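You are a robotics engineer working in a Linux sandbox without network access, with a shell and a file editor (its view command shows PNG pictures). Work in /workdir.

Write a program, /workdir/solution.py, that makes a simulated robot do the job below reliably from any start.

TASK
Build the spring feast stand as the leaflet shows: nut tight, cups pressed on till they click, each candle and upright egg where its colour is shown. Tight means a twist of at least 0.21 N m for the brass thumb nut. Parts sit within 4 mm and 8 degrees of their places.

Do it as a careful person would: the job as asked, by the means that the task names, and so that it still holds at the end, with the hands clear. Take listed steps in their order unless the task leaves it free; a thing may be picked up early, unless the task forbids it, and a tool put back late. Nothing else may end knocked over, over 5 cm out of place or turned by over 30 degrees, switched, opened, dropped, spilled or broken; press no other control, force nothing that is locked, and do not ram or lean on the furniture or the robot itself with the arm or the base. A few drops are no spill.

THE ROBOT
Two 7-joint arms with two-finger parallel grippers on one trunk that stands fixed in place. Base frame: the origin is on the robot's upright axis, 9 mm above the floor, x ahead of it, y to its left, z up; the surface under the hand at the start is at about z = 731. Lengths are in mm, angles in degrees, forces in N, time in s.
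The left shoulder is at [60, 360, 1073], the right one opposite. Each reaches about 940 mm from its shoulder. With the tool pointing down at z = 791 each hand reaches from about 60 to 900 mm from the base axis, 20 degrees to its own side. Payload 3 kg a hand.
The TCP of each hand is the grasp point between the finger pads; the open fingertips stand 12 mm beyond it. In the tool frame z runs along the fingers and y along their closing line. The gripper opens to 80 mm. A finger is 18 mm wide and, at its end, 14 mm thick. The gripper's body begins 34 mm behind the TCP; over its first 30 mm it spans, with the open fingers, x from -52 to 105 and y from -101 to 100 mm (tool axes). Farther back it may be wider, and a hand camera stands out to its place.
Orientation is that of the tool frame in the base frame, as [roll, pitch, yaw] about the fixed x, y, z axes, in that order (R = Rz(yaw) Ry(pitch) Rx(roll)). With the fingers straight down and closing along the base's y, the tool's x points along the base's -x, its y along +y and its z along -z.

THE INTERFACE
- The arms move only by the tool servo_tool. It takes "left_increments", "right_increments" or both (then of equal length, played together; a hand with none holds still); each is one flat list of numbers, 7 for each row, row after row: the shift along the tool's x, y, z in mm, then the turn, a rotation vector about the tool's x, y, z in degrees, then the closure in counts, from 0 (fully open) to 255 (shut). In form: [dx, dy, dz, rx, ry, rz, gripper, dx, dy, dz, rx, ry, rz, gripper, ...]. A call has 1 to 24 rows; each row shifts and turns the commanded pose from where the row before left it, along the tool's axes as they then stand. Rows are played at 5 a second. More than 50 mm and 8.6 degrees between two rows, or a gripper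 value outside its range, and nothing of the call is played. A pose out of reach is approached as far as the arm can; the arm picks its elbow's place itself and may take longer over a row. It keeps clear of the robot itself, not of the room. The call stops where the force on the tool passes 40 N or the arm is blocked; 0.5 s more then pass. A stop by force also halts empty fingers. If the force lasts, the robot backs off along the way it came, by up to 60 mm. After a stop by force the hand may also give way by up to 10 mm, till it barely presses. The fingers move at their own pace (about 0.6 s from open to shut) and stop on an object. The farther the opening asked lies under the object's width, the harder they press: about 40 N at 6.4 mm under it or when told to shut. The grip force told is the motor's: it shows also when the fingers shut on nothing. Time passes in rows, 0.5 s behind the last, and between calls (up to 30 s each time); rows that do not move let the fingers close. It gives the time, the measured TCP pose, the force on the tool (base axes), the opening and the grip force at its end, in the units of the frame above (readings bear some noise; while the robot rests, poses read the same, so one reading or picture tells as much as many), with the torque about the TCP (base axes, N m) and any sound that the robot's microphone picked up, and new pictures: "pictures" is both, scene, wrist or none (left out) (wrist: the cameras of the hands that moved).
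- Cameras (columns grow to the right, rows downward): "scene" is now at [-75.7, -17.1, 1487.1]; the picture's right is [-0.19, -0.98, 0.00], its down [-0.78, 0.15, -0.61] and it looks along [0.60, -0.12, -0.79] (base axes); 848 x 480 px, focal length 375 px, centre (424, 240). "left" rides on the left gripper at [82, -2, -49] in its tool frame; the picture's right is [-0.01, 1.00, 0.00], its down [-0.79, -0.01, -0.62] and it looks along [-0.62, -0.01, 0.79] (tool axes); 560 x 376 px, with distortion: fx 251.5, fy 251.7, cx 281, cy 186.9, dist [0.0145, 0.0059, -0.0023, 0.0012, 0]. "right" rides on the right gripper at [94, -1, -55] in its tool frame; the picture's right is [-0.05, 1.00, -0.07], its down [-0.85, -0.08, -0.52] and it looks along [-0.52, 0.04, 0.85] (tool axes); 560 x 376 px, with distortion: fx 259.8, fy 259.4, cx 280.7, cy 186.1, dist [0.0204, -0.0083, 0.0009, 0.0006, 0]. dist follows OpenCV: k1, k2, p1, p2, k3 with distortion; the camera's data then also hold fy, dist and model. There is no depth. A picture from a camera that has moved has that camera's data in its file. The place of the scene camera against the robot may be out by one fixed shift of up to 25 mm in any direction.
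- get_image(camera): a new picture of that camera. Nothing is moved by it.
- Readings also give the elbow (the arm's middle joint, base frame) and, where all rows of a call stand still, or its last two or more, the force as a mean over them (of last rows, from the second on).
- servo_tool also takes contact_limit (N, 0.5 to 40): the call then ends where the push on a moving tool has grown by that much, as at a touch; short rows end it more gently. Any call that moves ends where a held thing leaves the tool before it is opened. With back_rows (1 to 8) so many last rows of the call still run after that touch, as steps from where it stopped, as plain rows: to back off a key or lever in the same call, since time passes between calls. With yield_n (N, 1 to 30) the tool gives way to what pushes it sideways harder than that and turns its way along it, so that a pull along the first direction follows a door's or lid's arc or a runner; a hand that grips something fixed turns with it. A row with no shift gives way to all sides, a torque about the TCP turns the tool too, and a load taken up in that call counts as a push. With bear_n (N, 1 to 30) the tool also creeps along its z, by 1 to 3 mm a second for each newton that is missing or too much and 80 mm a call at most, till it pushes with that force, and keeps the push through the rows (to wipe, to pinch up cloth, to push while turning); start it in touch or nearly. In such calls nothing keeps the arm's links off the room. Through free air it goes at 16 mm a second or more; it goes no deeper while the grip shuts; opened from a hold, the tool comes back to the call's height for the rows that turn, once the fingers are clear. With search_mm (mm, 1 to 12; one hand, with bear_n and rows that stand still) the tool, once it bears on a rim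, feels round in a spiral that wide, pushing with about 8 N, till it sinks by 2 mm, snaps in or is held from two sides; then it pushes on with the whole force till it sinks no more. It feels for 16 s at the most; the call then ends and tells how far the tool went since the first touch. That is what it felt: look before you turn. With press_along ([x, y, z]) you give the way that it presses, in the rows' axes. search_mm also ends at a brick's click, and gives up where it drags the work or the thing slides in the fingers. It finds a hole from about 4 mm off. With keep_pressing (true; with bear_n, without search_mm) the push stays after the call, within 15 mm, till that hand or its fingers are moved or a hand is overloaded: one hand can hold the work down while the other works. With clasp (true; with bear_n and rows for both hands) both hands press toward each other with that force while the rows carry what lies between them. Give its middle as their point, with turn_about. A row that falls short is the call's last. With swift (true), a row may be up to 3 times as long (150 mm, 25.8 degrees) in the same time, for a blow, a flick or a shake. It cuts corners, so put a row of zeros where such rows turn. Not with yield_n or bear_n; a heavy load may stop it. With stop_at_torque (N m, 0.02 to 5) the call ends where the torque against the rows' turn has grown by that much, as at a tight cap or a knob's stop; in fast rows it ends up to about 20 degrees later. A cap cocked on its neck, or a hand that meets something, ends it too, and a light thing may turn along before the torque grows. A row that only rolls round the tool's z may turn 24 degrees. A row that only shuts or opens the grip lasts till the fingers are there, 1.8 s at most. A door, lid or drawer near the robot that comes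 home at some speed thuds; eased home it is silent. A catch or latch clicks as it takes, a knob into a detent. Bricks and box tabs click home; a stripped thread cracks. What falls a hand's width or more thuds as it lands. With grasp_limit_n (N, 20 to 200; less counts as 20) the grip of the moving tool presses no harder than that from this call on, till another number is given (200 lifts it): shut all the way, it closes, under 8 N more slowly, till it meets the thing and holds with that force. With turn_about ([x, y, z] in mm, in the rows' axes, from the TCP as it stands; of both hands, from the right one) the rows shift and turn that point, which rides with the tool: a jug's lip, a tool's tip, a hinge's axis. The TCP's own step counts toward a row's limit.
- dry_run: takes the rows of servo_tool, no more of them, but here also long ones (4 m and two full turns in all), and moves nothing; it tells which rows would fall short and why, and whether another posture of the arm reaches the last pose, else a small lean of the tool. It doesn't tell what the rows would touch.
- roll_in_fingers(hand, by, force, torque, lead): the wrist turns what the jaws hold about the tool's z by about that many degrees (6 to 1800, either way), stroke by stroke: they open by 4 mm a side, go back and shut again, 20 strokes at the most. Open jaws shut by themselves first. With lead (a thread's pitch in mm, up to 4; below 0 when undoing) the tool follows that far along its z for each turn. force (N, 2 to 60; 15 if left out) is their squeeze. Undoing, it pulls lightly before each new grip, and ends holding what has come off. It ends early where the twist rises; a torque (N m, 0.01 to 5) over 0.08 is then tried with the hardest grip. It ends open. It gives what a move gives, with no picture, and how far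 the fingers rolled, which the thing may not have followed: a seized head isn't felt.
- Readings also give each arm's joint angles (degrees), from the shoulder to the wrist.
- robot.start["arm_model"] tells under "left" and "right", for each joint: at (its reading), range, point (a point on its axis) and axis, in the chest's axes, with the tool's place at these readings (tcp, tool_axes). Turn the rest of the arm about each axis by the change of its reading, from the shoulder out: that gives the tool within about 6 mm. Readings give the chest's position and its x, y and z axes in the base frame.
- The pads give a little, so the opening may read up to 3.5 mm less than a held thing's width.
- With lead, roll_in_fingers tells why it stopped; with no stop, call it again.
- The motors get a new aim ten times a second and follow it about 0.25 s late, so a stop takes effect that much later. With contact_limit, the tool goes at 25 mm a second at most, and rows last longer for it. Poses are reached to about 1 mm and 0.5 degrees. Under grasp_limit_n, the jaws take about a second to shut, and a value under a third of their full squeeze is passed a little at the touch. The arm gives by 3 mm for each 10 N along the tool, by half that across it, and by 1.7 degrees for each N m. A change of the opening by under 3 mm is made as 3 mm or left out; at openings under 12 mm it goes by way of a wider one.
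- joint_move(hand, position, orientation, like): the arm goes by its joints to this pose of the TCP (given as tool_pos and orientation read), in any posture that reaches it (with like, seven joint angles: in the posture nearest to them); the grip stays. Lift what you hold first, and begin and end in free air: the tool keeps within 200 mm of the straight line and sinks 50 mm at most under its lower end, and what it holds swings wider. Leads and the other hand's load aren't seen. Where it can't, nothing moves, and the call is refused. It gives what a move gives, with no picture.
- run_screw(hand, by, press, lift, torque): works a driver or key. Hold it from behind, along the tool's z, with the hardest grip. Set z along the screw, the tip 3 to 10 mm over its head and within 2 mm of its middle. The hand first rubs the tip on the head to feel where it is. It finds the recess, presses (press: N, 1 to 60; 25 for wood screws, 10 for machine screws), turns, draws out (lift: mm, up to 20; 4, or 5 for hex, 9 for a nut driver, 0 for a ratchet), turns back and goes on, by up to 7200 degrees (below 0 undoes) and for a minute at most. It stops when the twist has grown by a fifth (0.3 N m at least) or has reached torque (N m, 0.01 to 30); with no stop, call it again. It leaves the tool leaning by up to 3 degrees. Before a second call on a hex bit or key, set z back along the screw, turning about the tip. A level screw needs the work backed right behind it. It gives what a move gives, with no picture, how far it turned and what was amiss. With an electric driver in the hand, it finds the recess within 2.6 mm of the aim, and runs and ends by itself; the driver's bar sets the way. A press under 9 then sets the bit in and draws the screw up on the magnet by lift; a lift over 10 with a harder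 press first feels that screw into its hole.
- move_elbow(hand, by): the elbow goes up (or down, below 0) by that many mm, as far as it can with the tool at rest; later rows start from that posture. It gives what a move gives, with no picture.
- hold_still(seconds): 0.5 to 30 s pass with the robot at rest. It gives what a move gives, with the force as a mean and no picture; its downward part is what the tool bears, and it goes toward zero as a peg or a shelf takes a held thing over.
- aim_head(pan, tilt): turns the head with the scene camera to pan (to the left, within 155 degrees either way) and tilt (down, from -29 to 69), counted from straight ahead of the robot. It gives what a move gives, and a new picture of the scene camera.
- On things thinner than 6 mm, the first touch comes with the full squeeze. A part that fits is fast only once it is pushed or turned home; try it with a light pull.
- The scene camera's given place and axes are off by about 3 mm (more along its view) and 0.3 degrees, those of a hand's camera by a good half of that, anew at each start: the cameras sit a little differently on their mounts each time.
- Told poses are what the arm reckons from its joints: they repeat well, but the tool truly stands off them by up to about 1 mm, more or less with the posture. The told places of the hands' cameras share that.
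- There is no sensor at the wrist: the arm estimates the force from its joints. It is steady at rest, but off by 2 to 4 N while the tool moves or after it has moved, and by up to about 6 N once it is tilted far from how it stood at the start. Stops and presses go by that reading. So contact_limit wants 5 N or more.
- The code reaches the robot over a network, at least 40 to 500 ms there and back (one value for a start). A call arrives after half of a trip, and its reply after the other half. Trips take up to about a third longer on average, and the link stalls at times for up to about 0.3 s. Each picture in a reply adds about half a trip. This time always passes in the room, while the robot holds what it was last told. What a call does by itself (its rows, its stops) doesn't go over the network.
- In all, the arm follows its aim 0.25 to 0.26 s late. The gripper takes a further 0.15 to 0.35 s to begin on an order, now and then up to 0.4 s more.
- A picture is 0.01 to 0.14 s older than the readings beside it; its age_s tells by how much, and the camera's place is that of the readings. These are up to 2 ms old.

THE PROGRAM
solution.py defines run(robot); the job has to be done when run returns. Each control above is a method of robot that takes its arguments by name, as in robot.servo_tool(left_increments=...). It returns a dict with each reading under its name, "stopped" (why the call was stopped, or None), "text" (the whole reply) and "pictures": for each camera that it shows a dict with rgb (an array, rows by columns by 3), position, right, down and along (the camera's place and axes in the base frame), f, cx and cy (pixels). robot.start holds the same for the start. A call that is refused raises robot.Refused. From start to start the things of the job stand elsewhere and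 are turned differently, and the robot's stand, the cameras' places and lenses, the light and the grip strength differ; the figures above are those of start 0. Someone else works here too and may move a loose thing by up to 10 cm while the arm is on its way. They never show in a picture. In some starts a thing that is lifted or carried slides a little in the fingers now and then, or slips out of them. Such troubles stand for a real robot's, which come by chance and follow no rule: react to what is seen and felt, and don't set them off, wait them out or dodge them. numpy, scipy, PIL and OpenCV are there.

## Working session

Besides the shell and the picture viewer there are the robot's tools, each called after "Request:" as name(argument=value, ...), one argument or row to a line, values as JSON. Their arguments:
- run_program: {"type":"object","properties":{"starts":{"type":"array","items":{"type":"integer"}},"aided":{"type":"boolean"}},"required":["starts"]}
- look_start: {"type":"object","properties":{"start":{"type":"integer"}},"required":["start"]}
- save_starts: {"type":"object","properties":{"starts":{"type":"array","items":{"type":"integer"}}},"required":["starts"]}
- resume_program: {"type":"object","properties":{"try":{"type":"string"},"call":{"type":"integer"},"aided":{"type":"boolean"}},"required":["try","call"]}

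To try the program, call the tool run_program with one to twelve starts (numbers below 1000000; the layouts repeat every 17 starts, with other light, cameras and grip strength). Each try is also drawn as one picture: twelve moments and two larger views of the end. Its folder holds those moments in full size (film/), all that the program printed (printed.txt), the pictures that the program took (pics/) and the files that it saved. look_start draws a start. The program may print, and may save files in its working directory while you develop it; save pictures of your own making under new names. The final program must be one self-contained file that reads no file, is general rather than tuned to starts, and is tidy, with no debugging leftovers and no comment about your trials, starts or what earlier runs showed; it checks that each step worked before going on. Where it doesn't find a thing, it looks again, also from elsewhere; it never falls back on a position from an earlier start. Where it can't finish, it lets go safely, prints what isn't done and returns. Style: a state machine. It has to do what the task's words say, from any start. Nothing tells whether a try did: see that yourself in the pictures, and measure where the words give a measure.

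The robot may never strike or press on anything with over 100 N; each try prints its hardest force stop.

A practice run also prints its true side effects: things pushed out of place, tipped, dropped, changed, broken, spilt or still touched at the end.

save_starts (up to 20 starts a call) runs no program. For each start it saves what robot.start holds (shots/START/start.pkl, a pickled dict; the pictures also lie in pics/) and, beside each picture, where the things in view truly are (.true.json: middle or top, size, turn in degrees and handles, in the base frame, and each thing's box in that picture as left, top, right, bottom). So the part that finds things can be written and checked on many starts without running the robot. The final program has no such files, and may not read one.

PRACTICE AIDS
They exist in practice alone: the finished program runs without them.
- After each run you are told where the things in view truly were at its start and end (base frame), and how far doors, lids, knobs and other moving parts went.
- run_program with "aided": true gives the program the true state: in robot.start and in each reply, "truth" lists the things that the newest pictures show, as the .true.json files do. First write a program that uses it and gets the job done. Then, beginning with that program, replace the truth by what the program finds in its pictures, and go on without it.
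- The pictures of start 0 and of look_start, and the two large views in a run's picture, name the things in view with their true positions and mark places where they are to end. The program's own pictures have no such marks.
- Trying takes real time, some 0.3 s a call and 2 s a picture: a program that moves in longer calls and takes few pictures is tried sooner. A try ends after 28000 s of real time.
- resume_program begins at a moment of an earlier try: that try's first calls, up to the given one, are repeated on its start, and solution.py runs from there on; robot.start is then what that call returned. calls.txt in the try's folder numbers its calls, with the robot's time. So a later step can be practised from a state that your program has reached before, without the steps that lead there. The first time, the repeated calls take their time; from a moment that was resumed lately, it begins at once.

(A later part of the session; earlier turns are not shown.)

```bash
cd /workdir && cat src/f_plan.py
```

```text
# ---------------------------------------------------------------- planning

# Boxes in the tool's frame, each by two opposite corners: palm, body, both cameras, bracket and wrist.
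HAND_BODY = [[(-22, -103, -60), (22, 103, -33)], [(-33, -104, -108), (33, 104, -52)],
             [(-55, -19, -90), (-30, 19, -45)], [(62, -30, -100), (114, 30, -40)],
             [(30, -27, -115), (90, 27, -60)], [(-92, -65, -290), (55, 65, -115)]]
FINGER = [[(-9, 0, -7), (9, 14.5, 12)], [(-10.5, 5, -17), (10.5, 21, -7)], [(-10.5, 8, -34), (10.5, 27, -17)]]
CORNERS = vec(*itertools.product((-1, 1), repeat=3))
CARRY_HEIGHT = 112.0  # over the table: clear of any loose part, wherever it stands
WALL_GAP = 20.0  # walls may stand this close beyond the table's sides and back
LINK_RADIUS = 65.0


def hand_boxes(opening, load=np.zeros((0, 3))):
    """The middles and half sizes of boxes round the hand and these points of its load."""
    fingers = [(vec(*box) + opening / 2 * Y) * (1, side, 1) for box in FINGER for side in (-1, 1)]
    _, cell = np.unique(load // 35, axis=0, return_inverse=True)
    chunks = [load[cell.ravel() == k] for k in np.unique(cell)]
    boxes = vec(*HAND_BODY, *fingers, *((chunk.min(0), chunk.max(0)) for chunk in chunks))
    return boxes.mean(1), np.abs(boxes[:, 1] - boxes[:, 0]) / 2


def box_distance(points, boxes):
    """The distance of each point to the nearest box; below 0 inside."""
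    points, middles, halves = (np.ascontiguousarray(array.T, np.float32) for array in (points, *boxes))
    beyond = np.abs(points[:, None] - middles[..., None]) - halves[..., None]
    return (np.sqrt(np.sum(np.maximum(beyond, 0) ** 2, 0)) + np.minimum(beyond.max(0), 0)).min(0).astype(float)


def box_corners(boxes):
    return (boxes[0][:, None] + boxes[1][:, None] * CORNERS).reshape(-1, 3)


@lru_cache(maxsize=None)
def hand_shape(opening):
    return Shape([Solid(box, "finger") for box in box_corners(hand_boxes(opening)).reshape(-1, 8, 3)], spacing=9.0)


@lru_cache(maxsize=None)
def hand_edges(opening):
    """Points along the edges of the hand's boxes, box by box."""
    lines = [np.roll((along, *across), k) for along in np.linspace(-1, 1, 15) for across in CORNERS[:4, 1:] for k in range(3)]
    middles, halves = hand_boxes(opening)
    return middles[:, None] + halves[:, None] * vec(*lines)


def hands_gap(relative, openings):
    """How near two hands come, where the second has this pose in the first one's frame. Between fingers it counts fourfold."""
    gap, body = math.inf, len(HAND_BODY)
    for pose, (own, other) in ((relative, openings), (relative.inverse, openings[::-1])):
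        points, (middles, halves) = pose(hand_edges(round(other))), hand_boxes(own)
        gap = min(gap, box_distance(points.reshape(-1, 3), (middles[:body], halves[:body])).min(),
                  4 * box_distance(points[body:].reshape(-1, 3), (middles[body:], halves[body:])).min())
    return gap


def unlike(a, b):
    """How much two poses differ, with 2 mm counted as a degree."""
    return norm(turn_vector(a.R.T @ b.R)) + norm(a.p - b.p) / 2


def spin_of(R):
    """How far a tool is turned about the vertical, from DOWN."""
    upright = turn(swing(R[:, 2], -Z)) @ R
    return wrap(heading(upright[:, 1]) - 90)


def glide(a, b, long_way, bow):
    """Rows from a to b that turn about the vertical, on a line bowed forward by that much."""
    spins = spin_of(a.R), spin_of(b.R)
    by = wrap(spins[1] - spins[0])
    by -= long_way * math.copysign(360, by)
    lean = turn_vector((turn(Z, by) @ a.R).T @ b.R)
    n = math.ceil(max((norm(b.p - a.p) + np.pi * bow) / ROW_SHIFT, (abs(by) + norm(lean)) / ROW_TURN, 1))
    return [Pose(a.p + (b.p - a.p) * t + bow * math.sin(np.pi * t) * X, turn(Z, by * t) @ a.R @ turn(lean, t))
            for t in np.arange(1, n + 1) / n]


@dataclass
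class Pinch:
    """A place to take a part by. The frame's y is the closing line, and its z points to the hand."""
    frame: Pose
    width: float
    backs: tuple  # how far the TCP may stay behind the frame's origin
    cost: float = 0.0
    makeshift: bool = False  # only good for moving the part to a better spot


PINCHES = {
    "egg": [Pinch(Pose(EGG_WAIST * Z), 2 * EGG_RADIUS, (4,)),
            Pinch(Pose(EGG_HEIGHT / 2 * Z, turn(X, 90)), EGG_HEIGHT, (4,), 20, True)],
    "hub": [Pinch(Pose(13 * Z), 2 * HUB_HALF, (4, 7)),
            *(Pinch(Pose(vec(0, -17, 10), turn(X, 90) @ turn(Z, flip)), HUB_HEIGHT, (4,), 10, True) for flip in (0, 180)),
            Pinch(Pose(7 * Z, turn(X, 180)), 2 * HUB_HALF, (4,), 10, True)],
    "arm": [*(Pinch(level(vec(6, 0, 5.5), flip), ARM_THICKNESS, (8.3, 10.5)) for flip in (180, 0)),
            *(Pinch(level(vec(ARM_REACH, 0, 10.7), spin), 17.4, (7.5,), 30, True) for spin in range(0, 360, 45)),
            *(Pinch(Pose(at, turn(X, side) @ turn(Z, flip)), width, backs, 5, True) for side in (90, -90) for flip in (0, 180)
              for at, width, backs in ((vec(ARM_REACH + 2, 0, 7.4), 21.8, (6, 8.5)), (vec(45, 0, -8), 9, (8, 10))))],
    "dish": [Pinch(Pose(vec(0, side * 43.6, 22.5), turn(X, -side * 12.5)), 4, (7,)) for side in (1, -1)],
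    "nut": [Pinch(Pose(8.5 * Z), 2 * NUT_RADIUS, (6, 9)), Pinch(Pose(8.5 * Z, turn(X, 180)), 2 * NUT_RADIUS, (8.5,), 0, True)],
    "cup": [Pinch(Pose(21 * Z), 2 * CUP_RADIUS, (4, 7)), Pinch(Pose(10.7 * Z, turn(X, 180)), 37.1, (4, 7), 5, True)],
    "pot": [Pinch(Pose(62 * Z), 2 * POT_RADIUS, (4,)), Pinch(Pose(68 * Z), 2 * POT_RADIUS, (4,), 8),
            Pinch(Pose(27 * Z), 55.0, (7,), 10, True), Pinch(Pose(11 * Z), 54.5, (7,), 20, True)],
    "candle": [Pinch(Pose(64 * Z), 2 * CANDLE_RADIUS, (4, 7)), Pinch(Pose(35 * Z), 2 * CANDLE_RADIUS, (5, 8), 5, True)],
}
SYMMETRY = {"hub": 90, "arm": 360}  # the other parts are round
LEANS = (0, 12, 24, 35, 43, 50)
WIDE_SPARE, NARROW_SPARE = 18.0, 10.0  # by how much the open fingers are wider than the part


def same_poses(kind, pose):
    """The poses in which the part looks as it does in this one."""
    first = heading(pose.R[2]) if kind not in SYMMETRY else 0
    return [pose @ level(ORIGIN, first + spin) for spin in range(0, 360, SYMMETRY.get(kind, 10))]


@dataclass
class Grasp:
    cost: float
    tool: Pose  # in the part's frame
    width: float
    hover: float = 40.0  # how far back the fingers are clear of the part


@lru_cache(maxsize=None)
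def grasps(kind, shape, scale, makeshift):
    """The grasps of a part, cheapest first. A part that is screwed or pressed on has to be held straight for it."""
    slants = {by: by for by in (LEANS[:1] if kind in ("nut", "cup") else LEANS)}
    if makeshift:
        slants = {by: abs(wrap(by, 90)) for by in range(0, 50 if kind in SYMMETRY else 155, 15)}
    found = []
    for pinch in PINCHES[kind]:
        for (rank, back), lean in itertools.product(enumerate(pinch.backs), {side * by for by in slants for side in (1, -1)}):
            tool = Pose(scale * pinch.frame.p, pinch.frame.R @ turn(Y, lean) @ DOWN) @ Pose(-back * Z)
            held, slant, width = tool.local(shape.cloud), slants[abs(lean)], scale * pinch.width
            if (makeshift or not pinch.makeshift) and box_distance(held, hand_boxes(width + 3)).min() > 0.3:
                found.append(Grasp(pinch.cost + 0.7 * slant + 6 * bool(slant) + 8 * rank, tool, width, 28 - held[:, 2].min()))
    return sorted(found, key=lambda grasp: grasp.cost)


@dataclass
class Place:
    """Where a part may be put: in a seat of the stand, or else on the table."""
    pose: Pose
    seat: object = None
    cost: float = 0.0


class Route(list):
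    """Rows for the tool, with a cost for how awkward they are for the arm."""
    cost = 0.0


@dataclass
class Option:
    """A pose of the tool in which it takes a part, or lets go of it at a place."""
    cost: float
    tool: Pose
    width: float
    spare: float
    place: Place = None
    rows: Route = None  # lead the hand from where it is to hover before the pose
    stroke: np.ndarray = None  # the way that the tool goes on from there, if it pushes the part


class Planner:
    """Finds poses and paths for one hand that keep clear of the scene as it is now."""

    CELL = 40.0

    def __init__(self, scene, hand, ignore=(), variety=0, bumps=(), other_at=None):
        """bumps are poses on the way to which the tool met something; other_at is where the other hand is going to be."""
        self.scene, self.hand, self.things, self.bumps = scene, hand, scene.things(*ignore), bumps
        if hand.other not in ignore:
            other, tool = hand.other, other_at or hand.other.pose
            self.things += [(hand_shape(round(other.width)), tool), *([(other.load.shape, tool @ other.hold)] if other.load else [])]
        self.variety, self.random = variety, np.random.default_rng(variety)
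        self.margin = -1.5 if hand.load else 0.5  # a part in the hand has to go on as it was planned
        feet = [thing.pose(thing.shape.vertices)[:, 2].min() for thing in ignore if isinstance(thing, Thing)]
        self.floor = np.clip(min(feet, default=scene.z), scene.z - 4, scene.z)  # the table's height, by the part to be taken
        clouds = [pose(shape.cloud) for shape, pose in self.things] + [scene.fittings]
        self.points = np.vstack(clouds)
        self.owner = np.repeat(np.arange(len(clouds)), [len(cloud) for cloud in clouds])
        cells, index = np.unique(np.round(self.points / self.CELL), axis=0, return_inverse=True)
        self.cells, self.cell_of = cells * self.CELL, index.ravel()
        self.boxes = hand_boxes(hand.width, hand.hold(hand.load.shape.cloud)) if hand.load else hand_boxes(hand.width)

    def jitter(self):
        """A random cost, so that a step that failed is next tried in another way."""
        return 8 * np.clip(self.variety - 1, 0, 3) * self.random.random()

    def gaps(self, tool, boxes, reach):
        """The distances from the boxes to each thing, to the fittings, and to the table or a wall."""
        near = (box_distance(tool.local(self.cells), boxes) < reach + 0.87 * self.CELL)[self.cell_of]
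        gaps = np.full(len(self.things) + 2, float(reach))
        np.minimum.at(gaps, self.owner[near], box_distance(tool.local(self.points[near]), boxes))
        corners = tool(box_corners(boxes))
        gaps[-1] = min(corners[:, 2].min() - self.floor, self.scene.room(corners, 1000).min() + WALL_GAP)
        return gaps

    def crowding(self, tool, boxes):
        """A cost that grows as things come near the hand; infinite where it would touch."""
        *things, fittings, room = self.gaps(tool, boxes, 12)
        bumps = sum(unlike(tool, bump) < 15 for bump in self.bumps)
        if min(*things, room) < self.margin or bumps > 1 or fittings < -4 - self.variety:
            return math.inf
        return 40 * np.sum(ramp(vec(*things), 12, 0) ** 2) + 30 * ramp(fittings, 2, -3) + 45 * bumps

    def strain(self, tool):
        """A cost for a wrist that is turned far, or lies very near to the shoulder or far from it."""
        way = tool(-210 * Z) - self.hand.linkage.points[0]
        return (abs(wrap(spin_of(tool.R) - 0.6 * heading(way))) / 20
                + 30 * ramp(norm(way), 330, 230) + 30 * ramp(norm(way), 720, 820))

    def eased(self, tool):
        """The pose, leant so that the wrist keeps its distance from the shoulder."""
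        way = tool(-210 * Z) - self.hand.linkage.points[0]
        return tool.turned(turn(unit(np.cross(Z, way)), 40 * ramp(norm(way), 325, 190)), tool.p)

    def elbow_room(self, joints):
        balls = self.hand.linkage.forearm(joints)
        return min(norm(balls[:, None] - self.cells, axis=2).min() - 10, balls[:, 2].min() - self.scene.z,
                   self.scene.room(balls, 1000).min() + WALL_GAP / 2)

    def follow(self, rows, onward=()):
        """The rows as a route; None where the arm can't go along them and onward, or would hit something."""
        postures = [self.hand.joints]
        least = min(LINK_RADIUS, self.elbow_room(postures[0]) - 3)
        for pose in [*rows, *onward][::-2][::-1]:
            postures.append(self.hand.linkage.solve(postures[-1], pose))
            if postures[-1] is None or self.elbow_room(postures[-1]) < least:
                return None
        route, angles = Route(rows), np.abs(postures)
        route.cost = (40 * ramp(angles[:, 2].max() - max(angles[0, 2], 35), 0, 60) + 15 * ramp(angles[1:, 3].max(), 157, 170)
                      + 30 * ramp(np.abs(np.diff(postures, axis=0)).max(), 28, 60)
                      + 30 * ramp(min(joints[5] for joints in postures[1:]), 18, 0))
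        return route

    def line(self, goal, then=()):
        """The straight route to the goal, or None."""
        rows = between(self.hand.aim, goal, 15, ROW_TURN)
        free = all(self.gaps(pose, self.boxes, 6).min() > 4 for pose in rows)
        return self.follow(rows, through([goal, *then], ROW_SHIFT, ROW_TURN)) if free else None

    def route(self, goal, then=(), boxes=None):
        """The route up, over everything and down to the goal, from where the arm can go on to the further poses; or None."""
        start, boxes, routes = self.hand.aim, boxes or self.boxes, []
        onward = through([goal, *then], ROW_SHIFT, ROW_TURN)
        corners = box_corners(boxes)
        for bow, long_way in ((0, False), (130, False), (0, True), (130, True)):
            if routes and (long_way or routes[-1].cost < 10):
                break
            across = [start, *glide(start, goal, long_way, bow)]
            lowest = max(self.scene.z + CARRY_HEIGHT - (corners @ pose.R[2]).min() for pose in across)
            for height in lowest + np.arange(0, 280, 25):
                raised = [self.eased(pose.shifted(max(height - pose.p[2], 0) * Z)) for pose in across]
                if all(self.gaps(pose, boxes, 24).min() >= 24 for pose in raised):
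                    break
            up, down = (between(a, b, 30, ROW_TURN) for a, b in ((start, raised[0]), (raised[-1], goal)))
            route = self.follow(up + through(raised, ROW_SHIFT, ROW_TURN) + down, onward)
            if route and all(self.gaps(pose, boxes, 3).min() > self.margin + 1.5 for pose in route[len(up):]):
                route.cost += bow / 30 + max(height - lowest - 150, 0) / 5
                routes.append(route)
        return min(routes, key=lambda route: route.cost, default=None)

    def viewpoint(self, points, screens, earlier, R=None, distance=150, slant=25):
        """Rows to a pose that shows the points past the screens, from another side than the earlier views.

        The line of sight should be about that long, and at least that far off the vertical.
        """
        hand, middle, options = self.hand, points.mean(0), []
        turns = [turn(Z, spin) @ turn(Y, lean) @ DOWN for spin in range(-120, 121, 30) for lean in (0, 25, -20)]
        for tool_R in turns if R is None else [R, *turns]:
            effort = norm(turn_vector(tool_R.T @ (hand.pose.R if R is None else R))) / (25 if R is None else 4)
            for offset in itertools.product(vec(-20, 25, 70) - slant, (-55, 0, 55), (60, 85, 110, 140, 180, 230, 290)):
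                tool = Pose(middle - tool_R @ offset, tool_R)
                sight = middle - tool(hand.mount.p)
                apart = min((angle(sight, middle - view.pose.p) for view in earlier), default=90)
                steeper = slant - angle(sight, -Z)
                options.append((effort + self.strain(tool) + abs(norm(sight) - distance) / 6 + max(slant + 10 - apart, 0)
                                + max(steeper * slant / 37, -(steeper + 20) / 3, 0) + 2 * (offset[1] == 0)
                                + norm(tool.p - hand.pose.p) / 150 + self.jitter(), tool))
        best, corners = (math.inf, None), box_corners(self.boxes)
        for cost, tool in sorted(options, key=lambda option: option[0]):
            if cost >= best[0] - 3:
                break
            if tool(corners)[:, 2].min() > self.scene.z + CARRY_HEIGHT and self.gaps(tool, self.boxes, 16).min() >= 16:
                cost += 60 * (1 - hand.view(hand.lens, tool).sees(points, screens).mean())
                rows = cost < best[0] - 3 and self.route(tool)
                if rows and cost + rows.cost < best[0]:
                    best = cost + rows.cost, rows
        return best[1]

    def best_option(self, places, grasp, spares, limit=math.inf):
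        """The best of the places at which the hand can get to a part in this grasp, or None."""
        options = []
        for spare in spares:
            boxes = hand_boxes(grasp.width + spare)
            for place in places:
                tool = place.pose @ grasp.tool
                if tool.R[2, 2] < -0.3 and abs(tool.R[2, 1]) < 0.52:
                    cost = place.cost + self.strain(tool) + 30 * abs(tool.R[2, 1]) + spares[0] - spare + self.jitter()
                    if cost < limit:
                        options.append(Option(cost + self.crowding(tool, boxes), tool, grasp.width, spare, place))
        best, tried = None, []
        for option in sorted(options, key=lambda option: option.cost):
            tool = option.tool
            if option.cost + 3 * bool(best) >= limit:
                break
            if all(unlike(tool, other) > 25 for other in tried) and sum(norm(tool.p - other.p) < 65 for other in tried) < 7:
                tried.append(tool)
                if self.hand.load:  # it is lowered straight down
                    rows = self.route(tool.shifted(grasp.hover * Z), [tool, tool @ Pose(-40 * Z)])
                else:
                    boxes = hand_boxes(grasp.width + option.spare)
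                    rows = self.route(tool @ Pose(-grasp.hover * Z), [tool, tool.shifted(50 * Z)], boxes)
                if rows and option.cost + rows.cost < limit:
                    limit = option.cost + rows.cost
                    best = replace(option, cost=limit, rows=rows)
        return best

    def best_take(self, thing, sequel, makeshift):
        """The best way to take the thing, or None. sequel(grasp, limit) tells how it could go on from a grasp."""
        best, limit = None, math.inf
        sources = [Place(pose) for pose in same_poses(thing.kind, thing.pose)]
        for grasp in grasps(thing.kind, thing.shape, self.scene.scale, makeshift):
            if grasp.cost + 8 > limit:
                break
            take = self.best_option(sources, grasp, (WIDE_SPARE, NARROW_SPARE), limit - grasp.cost)
            then = take and sequel(grasp, 2 * (limit - grasp.cost - take.cost))
            if then:
                limit = grasp.cost + take.cost + then.cost / 2
                best = replace(take, cost=limit)
        return best

    def transfer(self, thing, places, makeshift=False):
        """The best way to take the thing so that it can go to one of the places, or None."""
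        return self.best_take(thing, lambda grasp, limit: self.best_option(places, grasp, (NARROW_SPARE,), limit), makeshift)

    def seating_grasps(self, thing, places):
        """All the grasps in which this hand could bring the thing to one of the places, cheapest first."""
        found = []
        for grasp in grasps(thing.kind, thing.shape, self.scene.scale, False):
            put = grasp.cost < 35 and self.best_option(places, grasp, (NARROW_SPARE,))
            for spin in range(0, 360, SYMMETRY.get(thing.kind, 30)) if put else ():
                found.append(replace(grasp, cost=grasp.cost + put.cost, tool=level(ORIGIN, spin) @ grasp.tool))
        return sorted(found, key=lambda grasp: grasp.cost)

    def second_grasp(self, first, candidates, limit=math.inf):
        """The best of the grasps for the other hand while this one holds the part in the first, or None."""
        best = None
        for grasp in candidates:
            if grasp.cost >= limit:
                break
            relative, openings = first.tool.inverse @ grasp.tool, (first.width + NARROW_SPARE, grasp.width + NARROW_SPARE)
            gap = hands_gap(relative, (first.width, grasp.width))
            cost = grasp.cost + 200 * ramp(gap, 30, 5) ** 2 + self.jitter()
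            if gap > 5 and cost < limit and all(hands_gap(pose, openings) > 5 for back in (0, 20, 45)
                                                for pose in (relative @ Pose(-back * Z), relative.shifted(back * Z))):
                best, limit = replace(grasp, cost=cost), cost
        return best

    def relay(self, thing, seating_grasps):
        """The best way to take the thing so that the other hand can take it over, or None."""
        return self.best_take(thing, lambda grasp, limit: self.second_grasp(grasp, seating_grasps, limit), makeshift=True)

    def meeting(self, taker, grasp):
        """Rows that hold the load out to where the taker's hand can get to it in this grasp, or None."""
        hand, scene, options = self.hand, self.scene, []
        relative = hand.hold @ grasp.tool
        apart = unit(relative.R[:, 2] - Z) * hand.side
        ahead = unit(np.cross(relative.R[:, 2] + Z + 0.01 * X, apart))
        even = vec(ahead, apart, np.cross(ahead, apart))  # both wrists to their own sides, equally high
        for *spot, yaw, tip, roll in itertools.product((340, 420, 500, 580), (-240, -120, 0, 120, 240), (170, 240, 310, 380),
                                                       (0, 25, -25), (0, 25, -25), (0, 20, -20)):
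            tool = Pose(spot + scene.z * Z, turn(Z, yaw) @ turn(X, roll) @ turn(Y, tip) @ even)
            over_stand = ramp(norm(flat(tool.p - scene.stand.pose.p)), 220, 140)
            options.append((self.strain(tool) + taker.strain(tool @ relative) + spot[2] / 12 + 20 * over_stand
                            + 20 * ramp(scene.room(tool.p), 160, 60) + (abs(yaw) + abs(tip) + abs(roll)) / 8 + self.jitter(), tool))
        for _, tool in sorted(options, key=lambda option: option[0])[:600]:
            goal = tool @ relative
            hover = goal @ Pose(-(grasp.hover + 30) * Z)
            if all(planner.gaps(pose, planner.boxes, 35).min() >= 35 for planner, pose in ((self, tool), (taker, goal), (taker, hover))):
                rows = self.route(tool, [tool @ Pose(-100 * Z)])
                leeway = [goal @ Pose(R=turn(Z, by)) for by in (10, -10)]
                if rows and taker.route(hover, leeway) and Planner(scene, hand.other, other_at=tool).route(hover, leeway):
                    return rows
        return None

    def shoves(self, thing):
        """The free ways along which the thing could be shoved, first those after which it is the easiest to take."""
        cloud, outward = thing.pose(thing.shape.cloud), flat(thing.centre - self.hand.linkage.points[0])
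        low, tall = (cKDTree(self.points[self.points[:, 2] > cloud[:, 2].min() + over]) for over in (3, 22))
        least = min(low.query(cloud)[0].min(), 4) - 1.5
        takes = [(pose @ grasp.tool, hand_boxes(grasp.width + NARROW_SPARE)) for pose in same_poses(thing.kind, thing.pose)
                 for grasp in grasps(thing.kind, thing.shape, self.scene.scale, True)]
        takes = [(tool, boxes) for tool, boxes in takes if tool.R[2, 2] < -0.75 and abs(tool.R[2, 1]) < 0.4]
        takes = [takes[k] for k in self.random.permutation(len(takes))[:60]]

        def cost(way):
            return (norm(way) / 8 - min(tall.query(cloud + way)[0].min(), 50) + max(abs(norm(outward + way) - 520), 150) / 2
                    + min([120, *(self.crowding(tool.shifted(way), boxes) for tool, boxes in takes)]) + self.jitter())

        ways = [length * turn(Z, yaw)[:, 0] for yaw in range(0, 360, 10) for length in (25, 38, 55, 80)]
        return sorted((way for way in ways if self.scene.room(thing.centre + way) > 70
                       and all(low.query(cloud + part * way)[0].min() > least for part in np.linspace(0.1, 1, 8))), key=cost)

    def push(self, thing):
        """A stroke of the shut fingers that shoves the thing to where it has more room, or None."""
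        cloud, boxes = thing.pose(thing.shape.cloud), hand_boxes(0)
        body, fingers = zip(*(np.split(half, [len(HAND_BODY)]) for half in boxes))
        foot, height = cloud[:, 2].min(), np.ptp(cloud[:, 2])
        leans = [ORIGIN] + [side * by * axis for by in (9, 18, 34) for side in (1, -1) for axis in (X, Y)]
        for way in self.shoves(thing)[:30]:
            places = []
            for spin, lean, share in itertools.product(range(0, 360, 30), leans, (0.3, 0.55, 0.8)):
                R = turn(Z, heading(way) + spin) @ turn(lean) @ DOWN
                tool = Pose(flat(thing.centre - 6 * R[:, 2]) + (foot + max(share * height, 2) - (box_corners(fingers) @ R[2]).min()) * Z, R)
                while thing.shape.contains(thing.pose.local(tool.p)) or box_distance(tool.local(cloud), fingers).min() < 3:
                    tool = tool.shifted(-3 * unit(way))
                if box_distance(tool.local(cloud), body).min() > 8:
                    places.append(Place(tool, cost=(norm(lean) + abs(wrap(spin, 90))) / 2 + 40 * share
                                        + sum(self.crowding(tool.shifted(part * way), boxes) for part in (0.5, 1))))
            option = self.best_option(places, Grasp(0.0, Pose(), 0.0, height + 15), (0.0,))
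            if option:
                return replace(option, stroke=way)
        return None

    def free_places(self, thing, rests):
        """Places on the bare table, in easy reach, where the thing rests in one of these ways."""
        scene, shoulder = self.scene, self.hand.linkage.points[0]
        spots = scene.table(np.mgrid[-200:400:20.0, -500:501:20.0, 0:1].reshape(3, -1).T)
        fitting, low = self.owner == len(self.things), self.points[:, 2] < scene.z + 280
        gaps = [cKDTree(self.points[mask, :2]).query(spots[:, :2])[0] for mask in (low & ~fitting, fitting)]
        room = np.min([gaps[0], 2 * gaps[1], scene.room(spots)], axis=0)
        across = np.maximum(self.hand.side * (scene.stand.pose.p - spots)[:, 1], 0)
        costs = np.maximum(150 - room, 0) + np.abs(norm(flat(spots - shoulder), axis=1) - 520) / 5 + across / 2
        costs[norm(spots - thing.centre, axis=1) < 70] = math.inf
        places = []
        for rank in range(3):
            spot = spots[costs.argmin()]
            costs[norm(spots - spot, axis=1) < 90] = math.inf
            for k in rests:
                for yaw in range(-180, 180, 30) if k or thing.kind in SYMMETRY else [0]:
                    pose = resting(thing.shape, turn(Z, yaw) @ turn(RESTS[thing.kind][k][0]), spot)
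                    places += [Place(same, cost=20 * rank + 200 * bool(k)) for same in same_poses(thing.kind, pose)]
        return places
```

```bash
cd /workdir && cat src/d_robot.py
```

```text
# ---------------------------------------------------------------- the robot

ROW_SHIFT, ROW_TURN, CALL_ROWS = 45.0, 8.0, 24
FULL_OPENING, PAD_MIDDLE, FINGERTIP = 80.0, 2.7, 12.0
JOINT_MARGINS = vec(6, 6, 6, 2.5, 6, 6, 5)
EASY_POSTURE = [0.0, -20.0, 0.0, 140.0, 0.0, 60.0, 0.0]


class Trouble(Exception):
    """A step did not go as planned."""


def between(a, b, shift, degrees):
    """Evenly spaced poses after a, up to b, in steps no longer than these."""
    rotation = turn_vector(a.R.T @ b.R)
    n = math.ceil(max(norm(b.p - a.p) / shift, norm(rotation) / degrees, 1e-6))
    return [Pose(a.p + (b.p - a.p) * k / n, a.R @ turn(rotation, k / n)) for k in range(1, n + 1)]


def through(poses, shift, degrees):
    """The same along straight lines from pose to pose."""
    return [pose for a, b in zip(poses, poses[1:]) for pose in between(a, b, shift + 1e-6, degrees + 1e-6)]


class Linkage:
    """An arm's joints, to foresee how it will stand along a path."""

    def __init__(self, model, chest):
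        self.at, self.limits = vec(*model["at"]), vec(*model["range"])
        self.points, self.axes = chest(model["point"]), unit(vec(*model["axis"])) @ chest.R.T
        self.tool = chest @ Pose(model["tcp"], np.transpose(model["tool_axes"]))

    def forward(self, joints):
        """The tool's pose, and a point and an axis for each joint."""
        moved, points, axes = Pose(), [], []
        for point, axis, by in zip(self.points, self.axes, joints - self.at):
            points.append(moved(point))
            axes.append(moved.R @ axis)
            moved = moved @ Pose().turned(turn(axis, by), point)
        return moved @ self.tool, np.array(points), np.array(axes)

    def solve(self, joints, goal):
        """The joints nearest to these that reach a nearby goal, or None."""
        low = np.minimum(self.limits[:, 0] + JOINT_MARGINS, joints - 0.2)
        high = np.maximum(self.limits[:, 1] - JOINT_MARGINS, joints + 0.2)
        for _ in range(12):
            tool, points, axes = self.forward(joints)
            error = np.r_[(goal.p - tool.p) / 300, cv2.Rodrigues(goal.R @ tool.R.T)[0][:, 0]]
            if norm(error) < 0.003:
                return joints if np.all((joints > low) & (joints < high)) else None
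            jacobian = np.hstack([np.cross(axes, tool.p - points) / 300, axes]).T
            step = jacobian.T @ np.linalg.solve(jacobian @ jacobian.T + 0.002 * np.eye(6), error)
            joints = joints + np.degrees(step)
        return None

    def forearm(self, joints):
        """The middles of balls that cover the elbow, the forearm and the wrist."""
        tool, points, axes = self.forward(joints)
        bulges = [points[k] + side * 60 * axes[k] for k in (3, 5) for side in (-1, 1)]
        return np.vstack([np.linspace(points[3], points[4], 5), *bulges, tool(-230 * Z)])


class Hand:
    """One arm with its gripper and camera. Both hands share the dict of latest readings."""

    def __init__(self, name, robot, readings):
        self.name, self.robot, self.readings = name, robot, readings
        self.side, self.other = 1 if name == "left" else -1, None
        chest = Pose(readings["chest position"], np.transpose(readings["chest axes"]))
        self.linkage = Linkage(readings["arm_model"][name], chest)
        self.lens = readings["pictures"][name]
        self.told_mount = self.mount = self.pose.inverse @ camera_pose(self.lens)
        self.tone, self.opening, self.aim, self.heard = Tone(), FULL_OPENING, self.pose, ""
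        self.load, self.hold, self.held_width = None, Pose(), 0.0  # what the fingers hold, its pose in them, its width

    def reading(self, name):
        return np.array(self.readings[f"{self.name}_{name}"], float)

    @property
    def pose(self):
        return Pose(self.reading("tool_pos"), Rotation.from_euler("xyz", self.reading("orientation"), True).as_matrix())

    @property
    def width(self):
        return float(self.reading("gripper_width"))

    @property
    def joints(self):
        return self.reading("joint angles")

    @property
    def force(self):
        return self.reading("wrist_force")

    def call(self, control, **arguments):
        reply = getattr(self.robot, control)(**arguments)
        self.readings.update(reply)
        self.aim = self.pose
        self.heard += reply.get("heard") or ""
        if self.load:
            self.load.pose = self.pose @ self.hold
            if self.width < 0.5 * self.held_width:
                thing, self.load = self.load, None
                raise Trouble(f"the {thing} slipped out of the fingers")
        return reply

    def play(self, poses, **options):
        """Takes the tool through these poses, one row each. Gives the last reply."""
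        closure, rows = 255 * (1 - self.opening / FULL_OPENING), []
        doubt = 0.25 + 0.65 * ramp(norm(poses[-1].p - self.aim.p), 20, 250)
        for a, b in zip([self.aim, *poses], poses):
            rows.append([*a.local(b.p), *turn_vector(a.R.T @ b.R), closure])
        for first in range(0, len(rows), CALL_ROWS):
            increments = [float(value) for row in rows[first:first + CALL_ROWS] for value in row]
            reply = self.call("servo_tool", **{f"{self.name}_increments": increments}, **options)
            if reply["stopped"]:
                return reply
        scatter = poses[-1].p - self.pose.p
        if norm(scatter) < 2:  # the tool settles a little beside its aim, differently each time
            self.aim = Pose(poses[-1].p - doubt * scatter, self.pose.R)
        return reply

    def move(self, *path, pace=1.0, **options):
        """Goes in straight lines through the poses of the path."""
        return self.play(through([self.aim, *path], ROW_SHIFT * pace, ROW_TURN * pace), **options)

    def rest(self, rows=1, **options):
        return self.play([self.aim] * rows, **options)

    def grip(self, opening, **options):
        self.opening = float(np.clip(opening, 0, FULL_OPENING))
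        return self.rest(**options)

    def twist(self, degrees, rows=CALL_ROWS, **options):
        """Rolls the tool clockwise, after a short rest."""
        return self.play([self.aim @ level(ORIGIN, by) for by in np.linspace(-0.1, 1, rows).clip(0) * degrees], **options)

    def roll_left(self, way):
        """How far the wrist can roll clockwise (1) or the other way (-1) in one stroke."""
        low, high = self.linkage.limits[6] + (25, -25)
        return min(self.joints[6] - low if way * self.side > 0 else high - self.joints[6], 200)

    def meets_twist(self, torque, pitch):
        """Whether what the fingers hold stands this clockwise twist. They end open."""
        with suppress(self.robot.Refused):
            for _ in range(2):  # the wrist's reading is rough, and may miss the rise
                stopped = self.call("roll_in_fingers", hand=self.name, by=6, force=30, torque=torque, lead=pitch)["stopped"]
                self.opening = self.width
                if "twist" in str(stopped):
                    return True
        return False

    @property
    def crooked(self):
        """Whether the elbow has drifted far to one side."""
        return abs(self.joints[2]) > 40

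    def straighten(self, position):
        """Goes by the joints to a position in free air, fingers down and elbow up."""
        self.call("joint_move", hand=self.name, position=position.tolist(), orientation=[180.0, 0.0, 180.0], like=EASY_POSTURE)

    def view(self, picture, tool=None, at_load=False):
        """The picture as a view. The load hides what is behind it, unless it is the very thing to be looked at."""
        tool = tool or camera_pose(picture) @ self.told_mount.inverse
        load = [(self.load.shape, tool @ self.hold)] if self.load and not at_load else []
        return View(picture, tool @ self.mount, self.tone, [(fingers_shape(round(self.width)), tool), *load])

    def picture(self):
        return self.robot.get_image(camera=self.name)["pictures"][self.name]

    def look(self, at_load=False):
        return self.view(self.picture(), at_load=at_load)

    def calibrate(self, pictures):
        """Finds the camera's colour cast, and its true place from the edges of the open black pads."""
        self.tone = measure_tone([View(picture, camera_pose(picture)) for picture in pictures])
        edges = [([8.75, side * 49.5, z], side * Y) for side in (-1, 1) for z in range(-3, 9)]
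        edges += [([8.75, side * y, 10], Z) for side in (-1, 1) for y in np.arange(41.5, 48, 0.5)]
        points, outward = (np.array(column, float) for column in zip(*edges))
        mean = {**pictures[0], "rgb": np.mean([p["rgb"] for p in pictures], axis=0, dtype=np.float32)}
        for reach in (24, 12, 6, 3, 2):
            view = View(mean, self.mount)
            uv = view.project(points)
            along = unit(view.project(points + np.cross(X, outward)) - uv)
            normals = along[:, ::-1] * (-1, 1)
            offsets = np.arange(-reach - 3, reach + 3.1, 0.5)
            profile = sample(view.rgb, uv[:, None] + offsets[:, None] * normals[:, None]).mean(2)
            profile = profile ** GAMMA if reach < 5 else -1 / (profile + 10)
            rise = np.maximum(profile[:, 2:] - profile[:, :-2], 0)
            rise = np.maximum(rise - 0.7 * rise.max(1, keepdims=True), 0) + 1e-9
            found = rise @ offsets[1:-1] / rise.sum(1)
            slope = np.column_stack([np.sum((view.project(points - axis) - uv) * normals, 1) for axis in (X, Y, Z)])
            shift = least_squares(lambda d: slope @ d - found, np.zeros(3), loss="soft_l1", f_scale=0.2).x
            self.mount = self.mount.shifted(shift)
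```

```bash
cd /workdir && ls runs/038_start88 | head -5; grep -n "fell short" runs/038_start88/log.txt | head -3; n=$(grep -n "fell short" runs/038_start88/log.txt | head -1 | cut -d: -f1); sed -n "$((n-25)),$((n+25))p" runs/038_start88/log.txt | cut -c1-330; cat dev/hook.py | head -120
```

```text
calls.txt
film
film.png
fits.pkl
log.txt
690:!! pick (cup): the hand fell short of its goal
784:!! pick (cup): the hand fell short of its goal
807:!! pick (cup): the hand fell short of its goal
RELEASE cup #463 t1285
   #464 r servo 1 (499.2 -42.0 868.3) F(2 1 0) M 0.11 w 30.8 j3 37 j7 55 
   #465 r servo 6 (499.1 -43.4 905.0) F(2 1 -0) M 0.13 w 30.8 j3 39 j7 52 
VERIFY cup #465 t1293
   #466 pic
  fit62 r135 [466] d (-0.8 0.3 -0.0) rot (-0.0 -0.0 -0.5) sup 0.60 len 544
  sight cup fit63 True q0.94 off (-0.2 0.2 -0.0) ideal (0.3 0.5 -2.5) tilt 1.3 
CHOOSE cup #466 t1294
LOCATE cup #466 t1297
   #467 r servo 13 (448.2 -366.6 864.9) F(2 2 1) M 0.16 w 30.8 j3 24 j7 3 
   #468 pic
   #469 r servo 9 (414.9 -286.5 866.5) F(1 -0 1) M 0.07 w 30.8 j3 33 j7 34 
   #470 pic
PLAN cup #470 t1309
   #471 r servo 10 (478.9 -559.8 1067.4) F(1 1 0) M 0.15 w 30.8 j3 6 j7 -26 
  = cup (337.0 -307.9 752.5) tilt 47.3 q 0.74  | ALIGN cost 8 lean 47 spin 171
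PICK cup #471 t1314
   #472 l servo 1 (480.1 299.2 1066.9) F(-1 0 -0) M -0.04 w 35.9 j3 0 j7 8 
   #473 l servo 24 (346.7 -162.5 914.4) F(-0 -1 -1) M 0.02 w 35.9 j3 24 j7 -45 
   #474 l servo 12 (342.4 -177.5 913.9) F(-2 -1 -1) M 0.03 w 35.9 j3 25 j7 -47 {'left hand out of reach, a': 'row 1 (row 1: the arm would meet the other arm; sh'}
  posture from [  8. -21.   0. 142.   0.  59.   8.] pred [ 61.  51.  19.  93. -87.  54. -51.] real [ 50.  29.  25. 106. -53.  69. -47.] min j6 54 max j4 142 rows 36
   #475 l servo 15 (342.1 -178.7 914.1) F(-2 -1 -1) M 0.01 w 35.9 j3 25 j7 -47 {'left hand out of reach, a': 'row 1 (row 1: the arm would meet the other arm; sh'}
  posture from [ 50.  29.  25. 106. -53.  69. -47.] pred [ 61.  51.  19.  93. -87.  54. -51.] real [ 50.  29.  25. 106. -53.  69. -47.] min j6 54 max j4 106 rows 15
   #476 l servo 22 (341.7 -179.5 913.9) F(-1 -1 -1) M 0.03 w 35.9 j3 25 j7 -48 {'left hand out of reach, a': 'row 13 (row 13: the arm would meet the other arm; '}
  posture from [ 50.  29.  25. 106. -53.  69. -47.] pred [ 61.  51.  19.  93. -87.  54. -51.] real [ 50.  29.  25. 106. -53.  69. -48.] min j6 54 max j4 106 rows 22
!! pick (cup): the hand fell short of its goal
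RECOVER cup #476 t1323
   #477 l servo 1 (341.7 -179.5 913.9) F(-1 -1 -1) M 0.04 w 35.9 j3 25 j7 -48 
CHOOSE cup #477 t1324
LOCATE cup #477 t1325
   #478 l servo 24 (473.9 375.7 1061.3) F(-1 0 -1) M 0.18 w 35.9 j3 -5 j7 -6 
   #479 l servo 2 (479.2 399.8 1067.2) F(-1 -0 0) M 0.17 w 35.9 j3 -6 j7 -3 
   #480 r servo 7 (384.9 -530.4 867.0) F(2 1 1) M 0.23 w 30.8 j3 4 j7 -28 
   #481 pic
   #482 r servo 6 (406.1 -449.8 867.6) F(2 0 1) M 0.25 w 30.8 j3 14 j7 12 
   #483 pic
PLAN cup #483 t1339
  = cup (340.2 -472.9 758.1) tilt 0.0 q 0.90  | SET_ASIDE cost 34 lean 15 spin -13
PICK cup #483 t1341
   #484 r servo 1 (406.0 -449.9 867.6) F(2 0 1) M 0.24 w 37.1 j3 14 j7 12 
   #485 r servo 8 (349.7 -475.0 801.2) F(1 0 2) M 0.25 w 37.1 j3 8 j7 -2 
   #486 pic
  fit64 r19 [486] d (-3.1 0.5 -0.0) rot (-0.0 -0.0 0.1) sup 0.03 len 318
!! pick (cup): the part is not where it was
RECOVER cup #486 t1348
   #487 r servo 1 (349.7 -475.1 801.6) F(1 0 2) M 0.22 w 37.1 j3 8 j7 -2 
   #488 r servo 19 contac=18.0 (361.0 -477.5 845.6) F(1 0 0) M 0.1 w 37.1 j3 9 j7 -5 
CHOOSE cup #488 t1352
LOCATE cup #488 t1354
   #489 r servo 10 (407.3 -501.3 868.8) F(0 1 1) M 0.27 w 37.1 j3 4 j7 -54 
   #490 pic


# ================= dev instrumentation
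import pickle, time, traceback, builtins
np.set_printoptions(precision=1,suppress=True,linewidth=200)
_LOG=open('log.txt','w'); _N=[0]; _T0=time.time(); _TR={}; _PICS=[]
def log(*a): builtins.print(*a,file=_LOG,flush=True)
def print(*a): log('!!',*a); str(a[0]).startswith(('Not d','The feast')) and builtins.print(str(a[0])[:40])
def P_(p): return '(%.1f %.1f %.1f)'%tuple(p)
class _Robot:
    def __init__(s,r): s.r=r; s.start=r.start; s.Refused=r.Refused
    def __getattr__(s,name):
        def f(**k):
            _N[0]+=1; r=getattr(s.r,name)(**k); h=k.get('hand') or k.get('camera') or ('left' if 'left_increments' in k else 'right')
            if name=='get_image':
                log('   #%d pic'%_N[0]); r['pictures'][h]['n']=_N[0]; _TR['now']=r.get('truth') or []
            elif name!='dry_run':
                ex={a[:25]:str(b)[:50] for a,b in r.items() if 'allow' not in a and not a.startswith(('left_','right_','chest','head','stopped in','stops so')) and a not in('text','pictures','truth','time_s') and b is not None}
                log('   #%d'%_N[0],h[0],name[:5],len(k.get(h+'_increments',()))//7,*[f'{a[:6]}={b}' for a,b in k.items() if 'incre' not in a and a not in('hand','turn_about','position','orientation','like','keep_pressing')],P_(r[h+'_tool_pos']),'F(%.0f %.0f %.0f)'%tuple(r[h+'_wrist_force']),'M',r[h+'_moment'][2],'w',r[h+'_gripper_width'],'j3 %.0f j7 %.0f'%(r[h+'_joint angles'][2],r[h+'_joint angles'][6]),ex or '')
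            return r
        return f
_vi=View.__init__
def _vinit(s,picture,*a,**k): _vi(s,picture,*a,**k); s.n=picture.get('n')
View.__init__=_vinit
View.__getstate__=lambda s:{**{k:v for k,v in s.__dict__.items() if k not in('raw','rgb','hsv','covered','darkness')},'maps':{}}
Shape.__getstate__=lambda s:{k:v for k,v in s.__dict__.items() if k not in('cloud',)}
Solid.__getstate__=lambda s:{k:v for k,v in s.__dict__.items() if k not in('hull','planes')}
Hand.__getstate__=Builder.__getstate__=lambda s:{k:({a:b for a,b in v.items() if a not in('pictures','rgb')} if k in('readings','lens') else v) for k,v in s.__dict__.items() if k!='robot'}
class _Pk(pickle.Pickler):
    def persistent_id(s,o): return o.__name__ if isinstance(o,type) and globals().get(o.__name__) is o and o.__module__==Pose.__module__ else None
class _Un(pickle.Unpickler):
    def persistent_load(s,n): return globals()[n]
_fs=fit_shape; _FITS=[]; _QUIET=[0]
def fit_shape(shape,pose,views,others=(),*a,**k):
    f=_fs(shape,pose,views,others,*a,**k)
    if not _QUIET[0]:
        F=k.get('frame') or Pose(); _FITS.append((shape,pose,[__import__('copy').copy(v) for v in views],[tuple(o) for o in others],a,k,f))
        for v in _FITS[-1][2]: v.in_front=list(v.in_front)
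        _slim()
        log('  fit%d r%.0f'%(len(_FITS)-1,shape.radius),[v.n for v in views],'d',P_((f.pose.p-pose.p)@F.R),'rot',P_(turn_vector(f.pose.R@pose.R.T)@F.R),'sup %.2f len %.0f'%(f.support,f.length))
    return f
def _quiet(cls,name):
    o=getattr(cls,name)
    def f(*a,**k):
        _QUIET[0]+=1
        try: return o(*a,**k)
        finally: _QUIET[0]-=1
    setattr(cls,name,f)
for _n in('__init__','detect','review'): _quiet(Scene,_n)
for _n in('measure_hold','sight'): _quiet(Builder,_n)
def _keep(t,views,others):
    _FITS.append((t.shape,t.pose,[__import__('copy').copy(v) for v in views],[tuple(o) for o in others],(),{},Fit(t.pose,t.quality,0))); _FITS[-1][5].update(kind=t.kind,colour=t.colour,truth=_TR.get('now'))
    for v in _FITS[-1][2]: v.in_front=list(v.in_front)[:1]
    _slim(); return len(_FITS)-1
def _slim():
    for v in _FITS[-1][2]: v.__dict__=v.__getstate__()
_mh=Builder.measure_hold; _sg=Builder.sight; _rf=refit; _Q=[]
def refit(*a,**k):
    t=_rf(*a,**k); _Q.append(t); del _Q[:-12]; return t
def _mh2(s):
    h=s.hand; T=h.pose; old=h.hold; p0=h.load.pose; ref=s.gripped; del _Q[:]; r=_mh(s); e0=_true(replace(h.load,pose=p0),T.R); h.load.pose=T@h.hold
    log('  hold',h.load,'ref',ref.n,'q',*['%.2f'%t.quality for t in _Q],'prior',e0,*(['SLID',P_(h.hold(h.load.shape.centre)-old(h.load.shape.centre)),'r%.1f'%turn_vector(h.hold.R@old.R.T)[1],'now',_true(h.load,T.R)] if r else [])); return r
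def _sg2(s,seat,views):
    t,ok=_sg(s,seat,views); I=seat.ideal(s.scene.stand); log('  sight',seat,'fit%d'%_keep(t,views,s.scene.things(seat.thing)),ok,'q%.2f off'%t.quality,P_(seat.pose(s.scene.stand).local(t.pose.p)),'ideal',P_(I.local(t.pose.p)),'tilt %.1f'%t.pose.tilt,_true(t)); _FITS[-1][5].update(place=seat.pose(s.scene.stand),released=seat.thing.pose); return t,ok
Builder.measure_hold=_mh2; Builder.sight=_sg2
def _true(t,R=np.eye(3)):
    m=[x for x in _TR.get('now',()) if t.kind in x['name'].replace('candle arm','arm').replace('candle cup','cup').replace('walnut','') and (t.colour or '') in x['name']]
    if not m: return ''
    x=min(m,key=lambda x:norm(x['centre']-t.centre)); return 'err'+P_((t.centre-x['centre'])@R)+' tilt %.0f/%d dyaw %.0f'%(t.pose.tilt,x['tilt'],wrap(t.pose.yaw-x['yaw'],SYMMETRY.get(t.kind,1)))
def _wrap(name):
    o=getattr(Builder,name)
    def f(s):
        if name in('choose','align','recover','inspect','press','tighten','plan','hand_over'):
            with open(f'state{_N[0]:04d}_{name}.pkl','wb') as fh: _Pk(fh).dump(s)
        if globals().get('STOP') and STOP(s,name): return State.END
        log(name.upper(),s.seat or '','#%d t%.0f'%(_N[0],time.time()-_T0)); r=o(s)
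        if name in('plan',): t=s.thing; log('  =',t,P_(t.centre),'tilt %.1f q %.2f'%(t.pose.tilt,t.quality),_true(t),'| %s cost %.0f lean %.0f spin %.0f'%(s.errand and s.errand.name,s.option.cost,180-s.option.tool.tilt,spin_of(s.option.tool.R)) if s.option else '')
        if name=='read_leaflet': log('  stand',P_(s.scene.stand.pose.p),'yaw %.1f scale %.4f'%(s.scene.stand.pose.yaw,s.scene.scale),[x.colour for x in s.seats if x.colour],len(s.scene.loose))
        return r
    setattr(Builder,name,f)
for _s in State:
    if _s is not State.END: _wrap(_s.name.lower())
_ntw=Builder.feel_nut
def _nuttruth(s):
    s.hand.picture(); T=_TR['now']; n=[x for x in T if 'thumb' in x['name']]; t=[x for x in T if 'stand' in x['name']]
    return 'nut yaw %d z %s stand yaw %d at %s'%(wrap(n[0]['yaw']-t[0]['yaw']),n[0]['centre'][2],t[0]['yaw'],t[0]['centre']) if n and t else ''
def _ntw2(s,top):
    r=_ntw(s,top); log('  twist top %.2f over seat %.2f'%(r,r-s.seat.pose(s.scene.stand)(s.scene.scale*NUT_HEIGHT*Z)[2]),_nuttruth(s) if globals().get('NUTT') else ''); return r
Builder.feel_nut=_ntw2
_pl=Hand.play
def _pl2(s,poses,**k):
    j0=j=s.joints; low=abs(j[5]); hi=j[3]
    for p in poses:
        if j is not None: j=s.linkage.solve(j,p)
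        if j is not None: low=min(low,abs(j[5])); hi=max(hi,j[3])
    r=_pl(s,poses,**k)
    if not r['stopped'] and 'bear_n' not in k and (j is None or np.abs(j-s.joints).max()>12): log('  posture from',j0.round(),'pred',None if j is None else j.round(),'real',s.joints.round(),'min j6 %.0f max j4 %.0f rows %d'%(low,hi,len(poses)))
    return r
Hand.play=_pl2
def run(robot):
    R=_Robot(robot)
    try:
        if globals().get('RESUME'):
            import re,json,glob,os
            B=_Un(open(RESUME,'rb')).load(); B.robot=R; rd=dict(robot.start); d=os.path.dirname(RESUME); n,name=re.search(r'state(\d+)_(\w+)\.pkl',RESUME).groups(); _N[0]=int(n)
            for h in B.hands:
                f=sorted(glob.glob('/workdir/runs/*_'+d.split('_')[-1]+f'/pics/000_{h.name}.png'))[0]; h.lens=json.load(open(f[:-4]+'.json')); h.lens['rgb']=cv2.imread(f); h.robot=R; h.readings=rd
            B.hands[0].other,B.hands[1].other=B.hands[::-1]; B.__dict__.setdefault('slant',0.0); B.__dict__.setdefault('bumps',[]); B.scene.__dict__.setdefault('jolted',False); globals().get('PREP') and PREP(B)
            B.run(State[name.upper()])
        else:
            if robot.start.get('truth'):
                try: R.aim_head(pan=150,tilt=0)
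                except robot.Refused as e: log('!! aim_head',e); _N[0]-=1
            Builder(R).run()
    except Exception: log(traceback.format_exc()); builtins.print(traceback.format_exc()[-500:])
    finally:
        with open('fits.pkl','wb') as fh: _Pk(fh).dump(_FITS)
```

```bash
cd /workdir && grep -nE "^!!|^  = |^[A-Z_]+ " runs/038_start88/log.txt | awk -F: '$1>670' | grep -vE "CHOOSE|RECOVER" | cut -c1-200 | head -70; grep -n "stand (" runs/038_start88/log.txt; grep -m1 -A3 "would meet" runs/038_start88/calls.txt | cut -c1-400
```

```text
673:LOCATE cup #466 t1297
678:PLAN cup #470 t1309
680:  = cup (337.0 -307.9 752.5) tilt 47.3 q 0.74  | ALIGN cost 8 lean 47 spin 171
681:PICK cup #471 t1314
690:!! pick (cup): the hand fell short of its goal
694:LOCATE cup #477 t1325
701:PLAN cup #483 t1339
702:  = cup (340.2 -472.9 758.1) tilt 0.0 q 0.90  | SET_ASIDE cost 34 lean 15 spin -13
703:PICK cup #483 t1341
708:!! pick (cup): the part is not where it was
713:LOCATE cup #488 t1354
718:!! locate (cup): the part is not where it was
723:LOCATE cup #494 t1366
728:PLAN cup #498 t1374
729:  = cup (420.4 -526.7 757.8) tilt 0.0 q 0.94  | ALIGN cost 23 lean 0 spin -17
730:PICK cup #498 t1375
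739:ALIGN cup #505 t1389
748:INSERT cup #510 t1400
752:PRESS cup #513 t1410
758:RELEASE cup #518 t1441
761:VERIFY cup #520 t1446
766:LOCATE cup #521 t1446
772:PLAN cup #526 t1457
774:  = cup (336.9 -308.1 752.2) tilt 47.8 q 0.85  | ALIGN cost 8 lean 48 spin 171
775:PICK cup #527 t1461
784:!! pick (cup): the hand fell short of its goal
788:LOCATE cup #533 t1471
795:PLAN cup #539 t1486
797:  = cup (337.0 -308.1 752.0) tilt 47.9 q 0.79  | ALIGN cost 8 lean 48 spin 171
798:PICK cup #540 t1490
807:!! pick (cup): the hand fell short of its goal
811:LOCATE cup #546 t1501
818:PLAN cup #552 t1517
820:  = cup (336.9 -308.2 752.1) tilt 47.6 q 0.76  | ALIGN cost 14 lean 48 spin 171
821:PICK cup #553 t1521
830:!! pick (cup): the hand fell short of its goal
836:LOCATE cup #561 t1536
841:PLAN cup #565 t1545
843:  = cup (337.0 -308.1 752.2) tilt 43.3 q 0.74  | ALIGN cost 22 lean 43 spin 151
844:PICK cup #566 t1549
853:!! pick (cup): the hand fell short of its goal
865:LOCATE cup #579 t1575
871:PLAN cup #584 t1588
873:  = cup (337.0 -308.2 752.2) tilt 44.9 q 0.68  | ALIGN cost 18 lean 45 spin 162
874:PICK cup #585 t1594
883:!! pick (cup): the hand fell short of its goal
887:LOCATE cup #591 t1603
894:PLAN cup #597 t1617
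896:  = cup (336.9 -308.1 751.9) tilt 43.6 q 0.78  | ALIGN cost 16 lean 44 spin 171
897:PICK cup #598 t1620
906:!! pick (cup): the hand fell short of its goal
912:LOCATE cup #606 t1633
917:PLAN cup #610 t1641
919:  = cup (337.0 -308.0 752.0) tilt 45.7 q 0.78  | ALIGN cost 25 lean 46 spin 171
920:PICK cup #611 t1644
929:!! pick (cup): the hand fell short of its goal
933:LOCATE cup #617 t1654
940:PLAN cup #623 t1672
942:  = cup (336.9 -308.3 752.2) tilt 47.8 q 0.79  | ALIGN cost 19 lean 48 spin 161
943:PICK cup #624 t1677
952:!! pick (cup): the hand fell short of its goal
964:LOCATE cup #637 t1700
970:PLAN cup #642 t1712
972:  = cup (336.6 -307.8 752.3) tilt 48.3 q 0.79  | ALIGN cost 24 lean 48 spin 171
973:PICK cup #643 t1717
982:!! pick (cup): the hand fell short of its goal
988:LOCATE cup #651 t1732
993:PLAN cup #655 t1740
995:  = cup (337.1 -308.2 751.9) tilt 48.1 q 0.93  | ALIGN cost 20 lean 48 spin 151
996:PICK cup #656 t1744
36:  stand (469.9 -132.2 736.2) yaw -17.4 scale 0.9823 ['red', 'blue', 'green', 'yellow', 'blue', 'green', 'yellow', 'red'] 20
```

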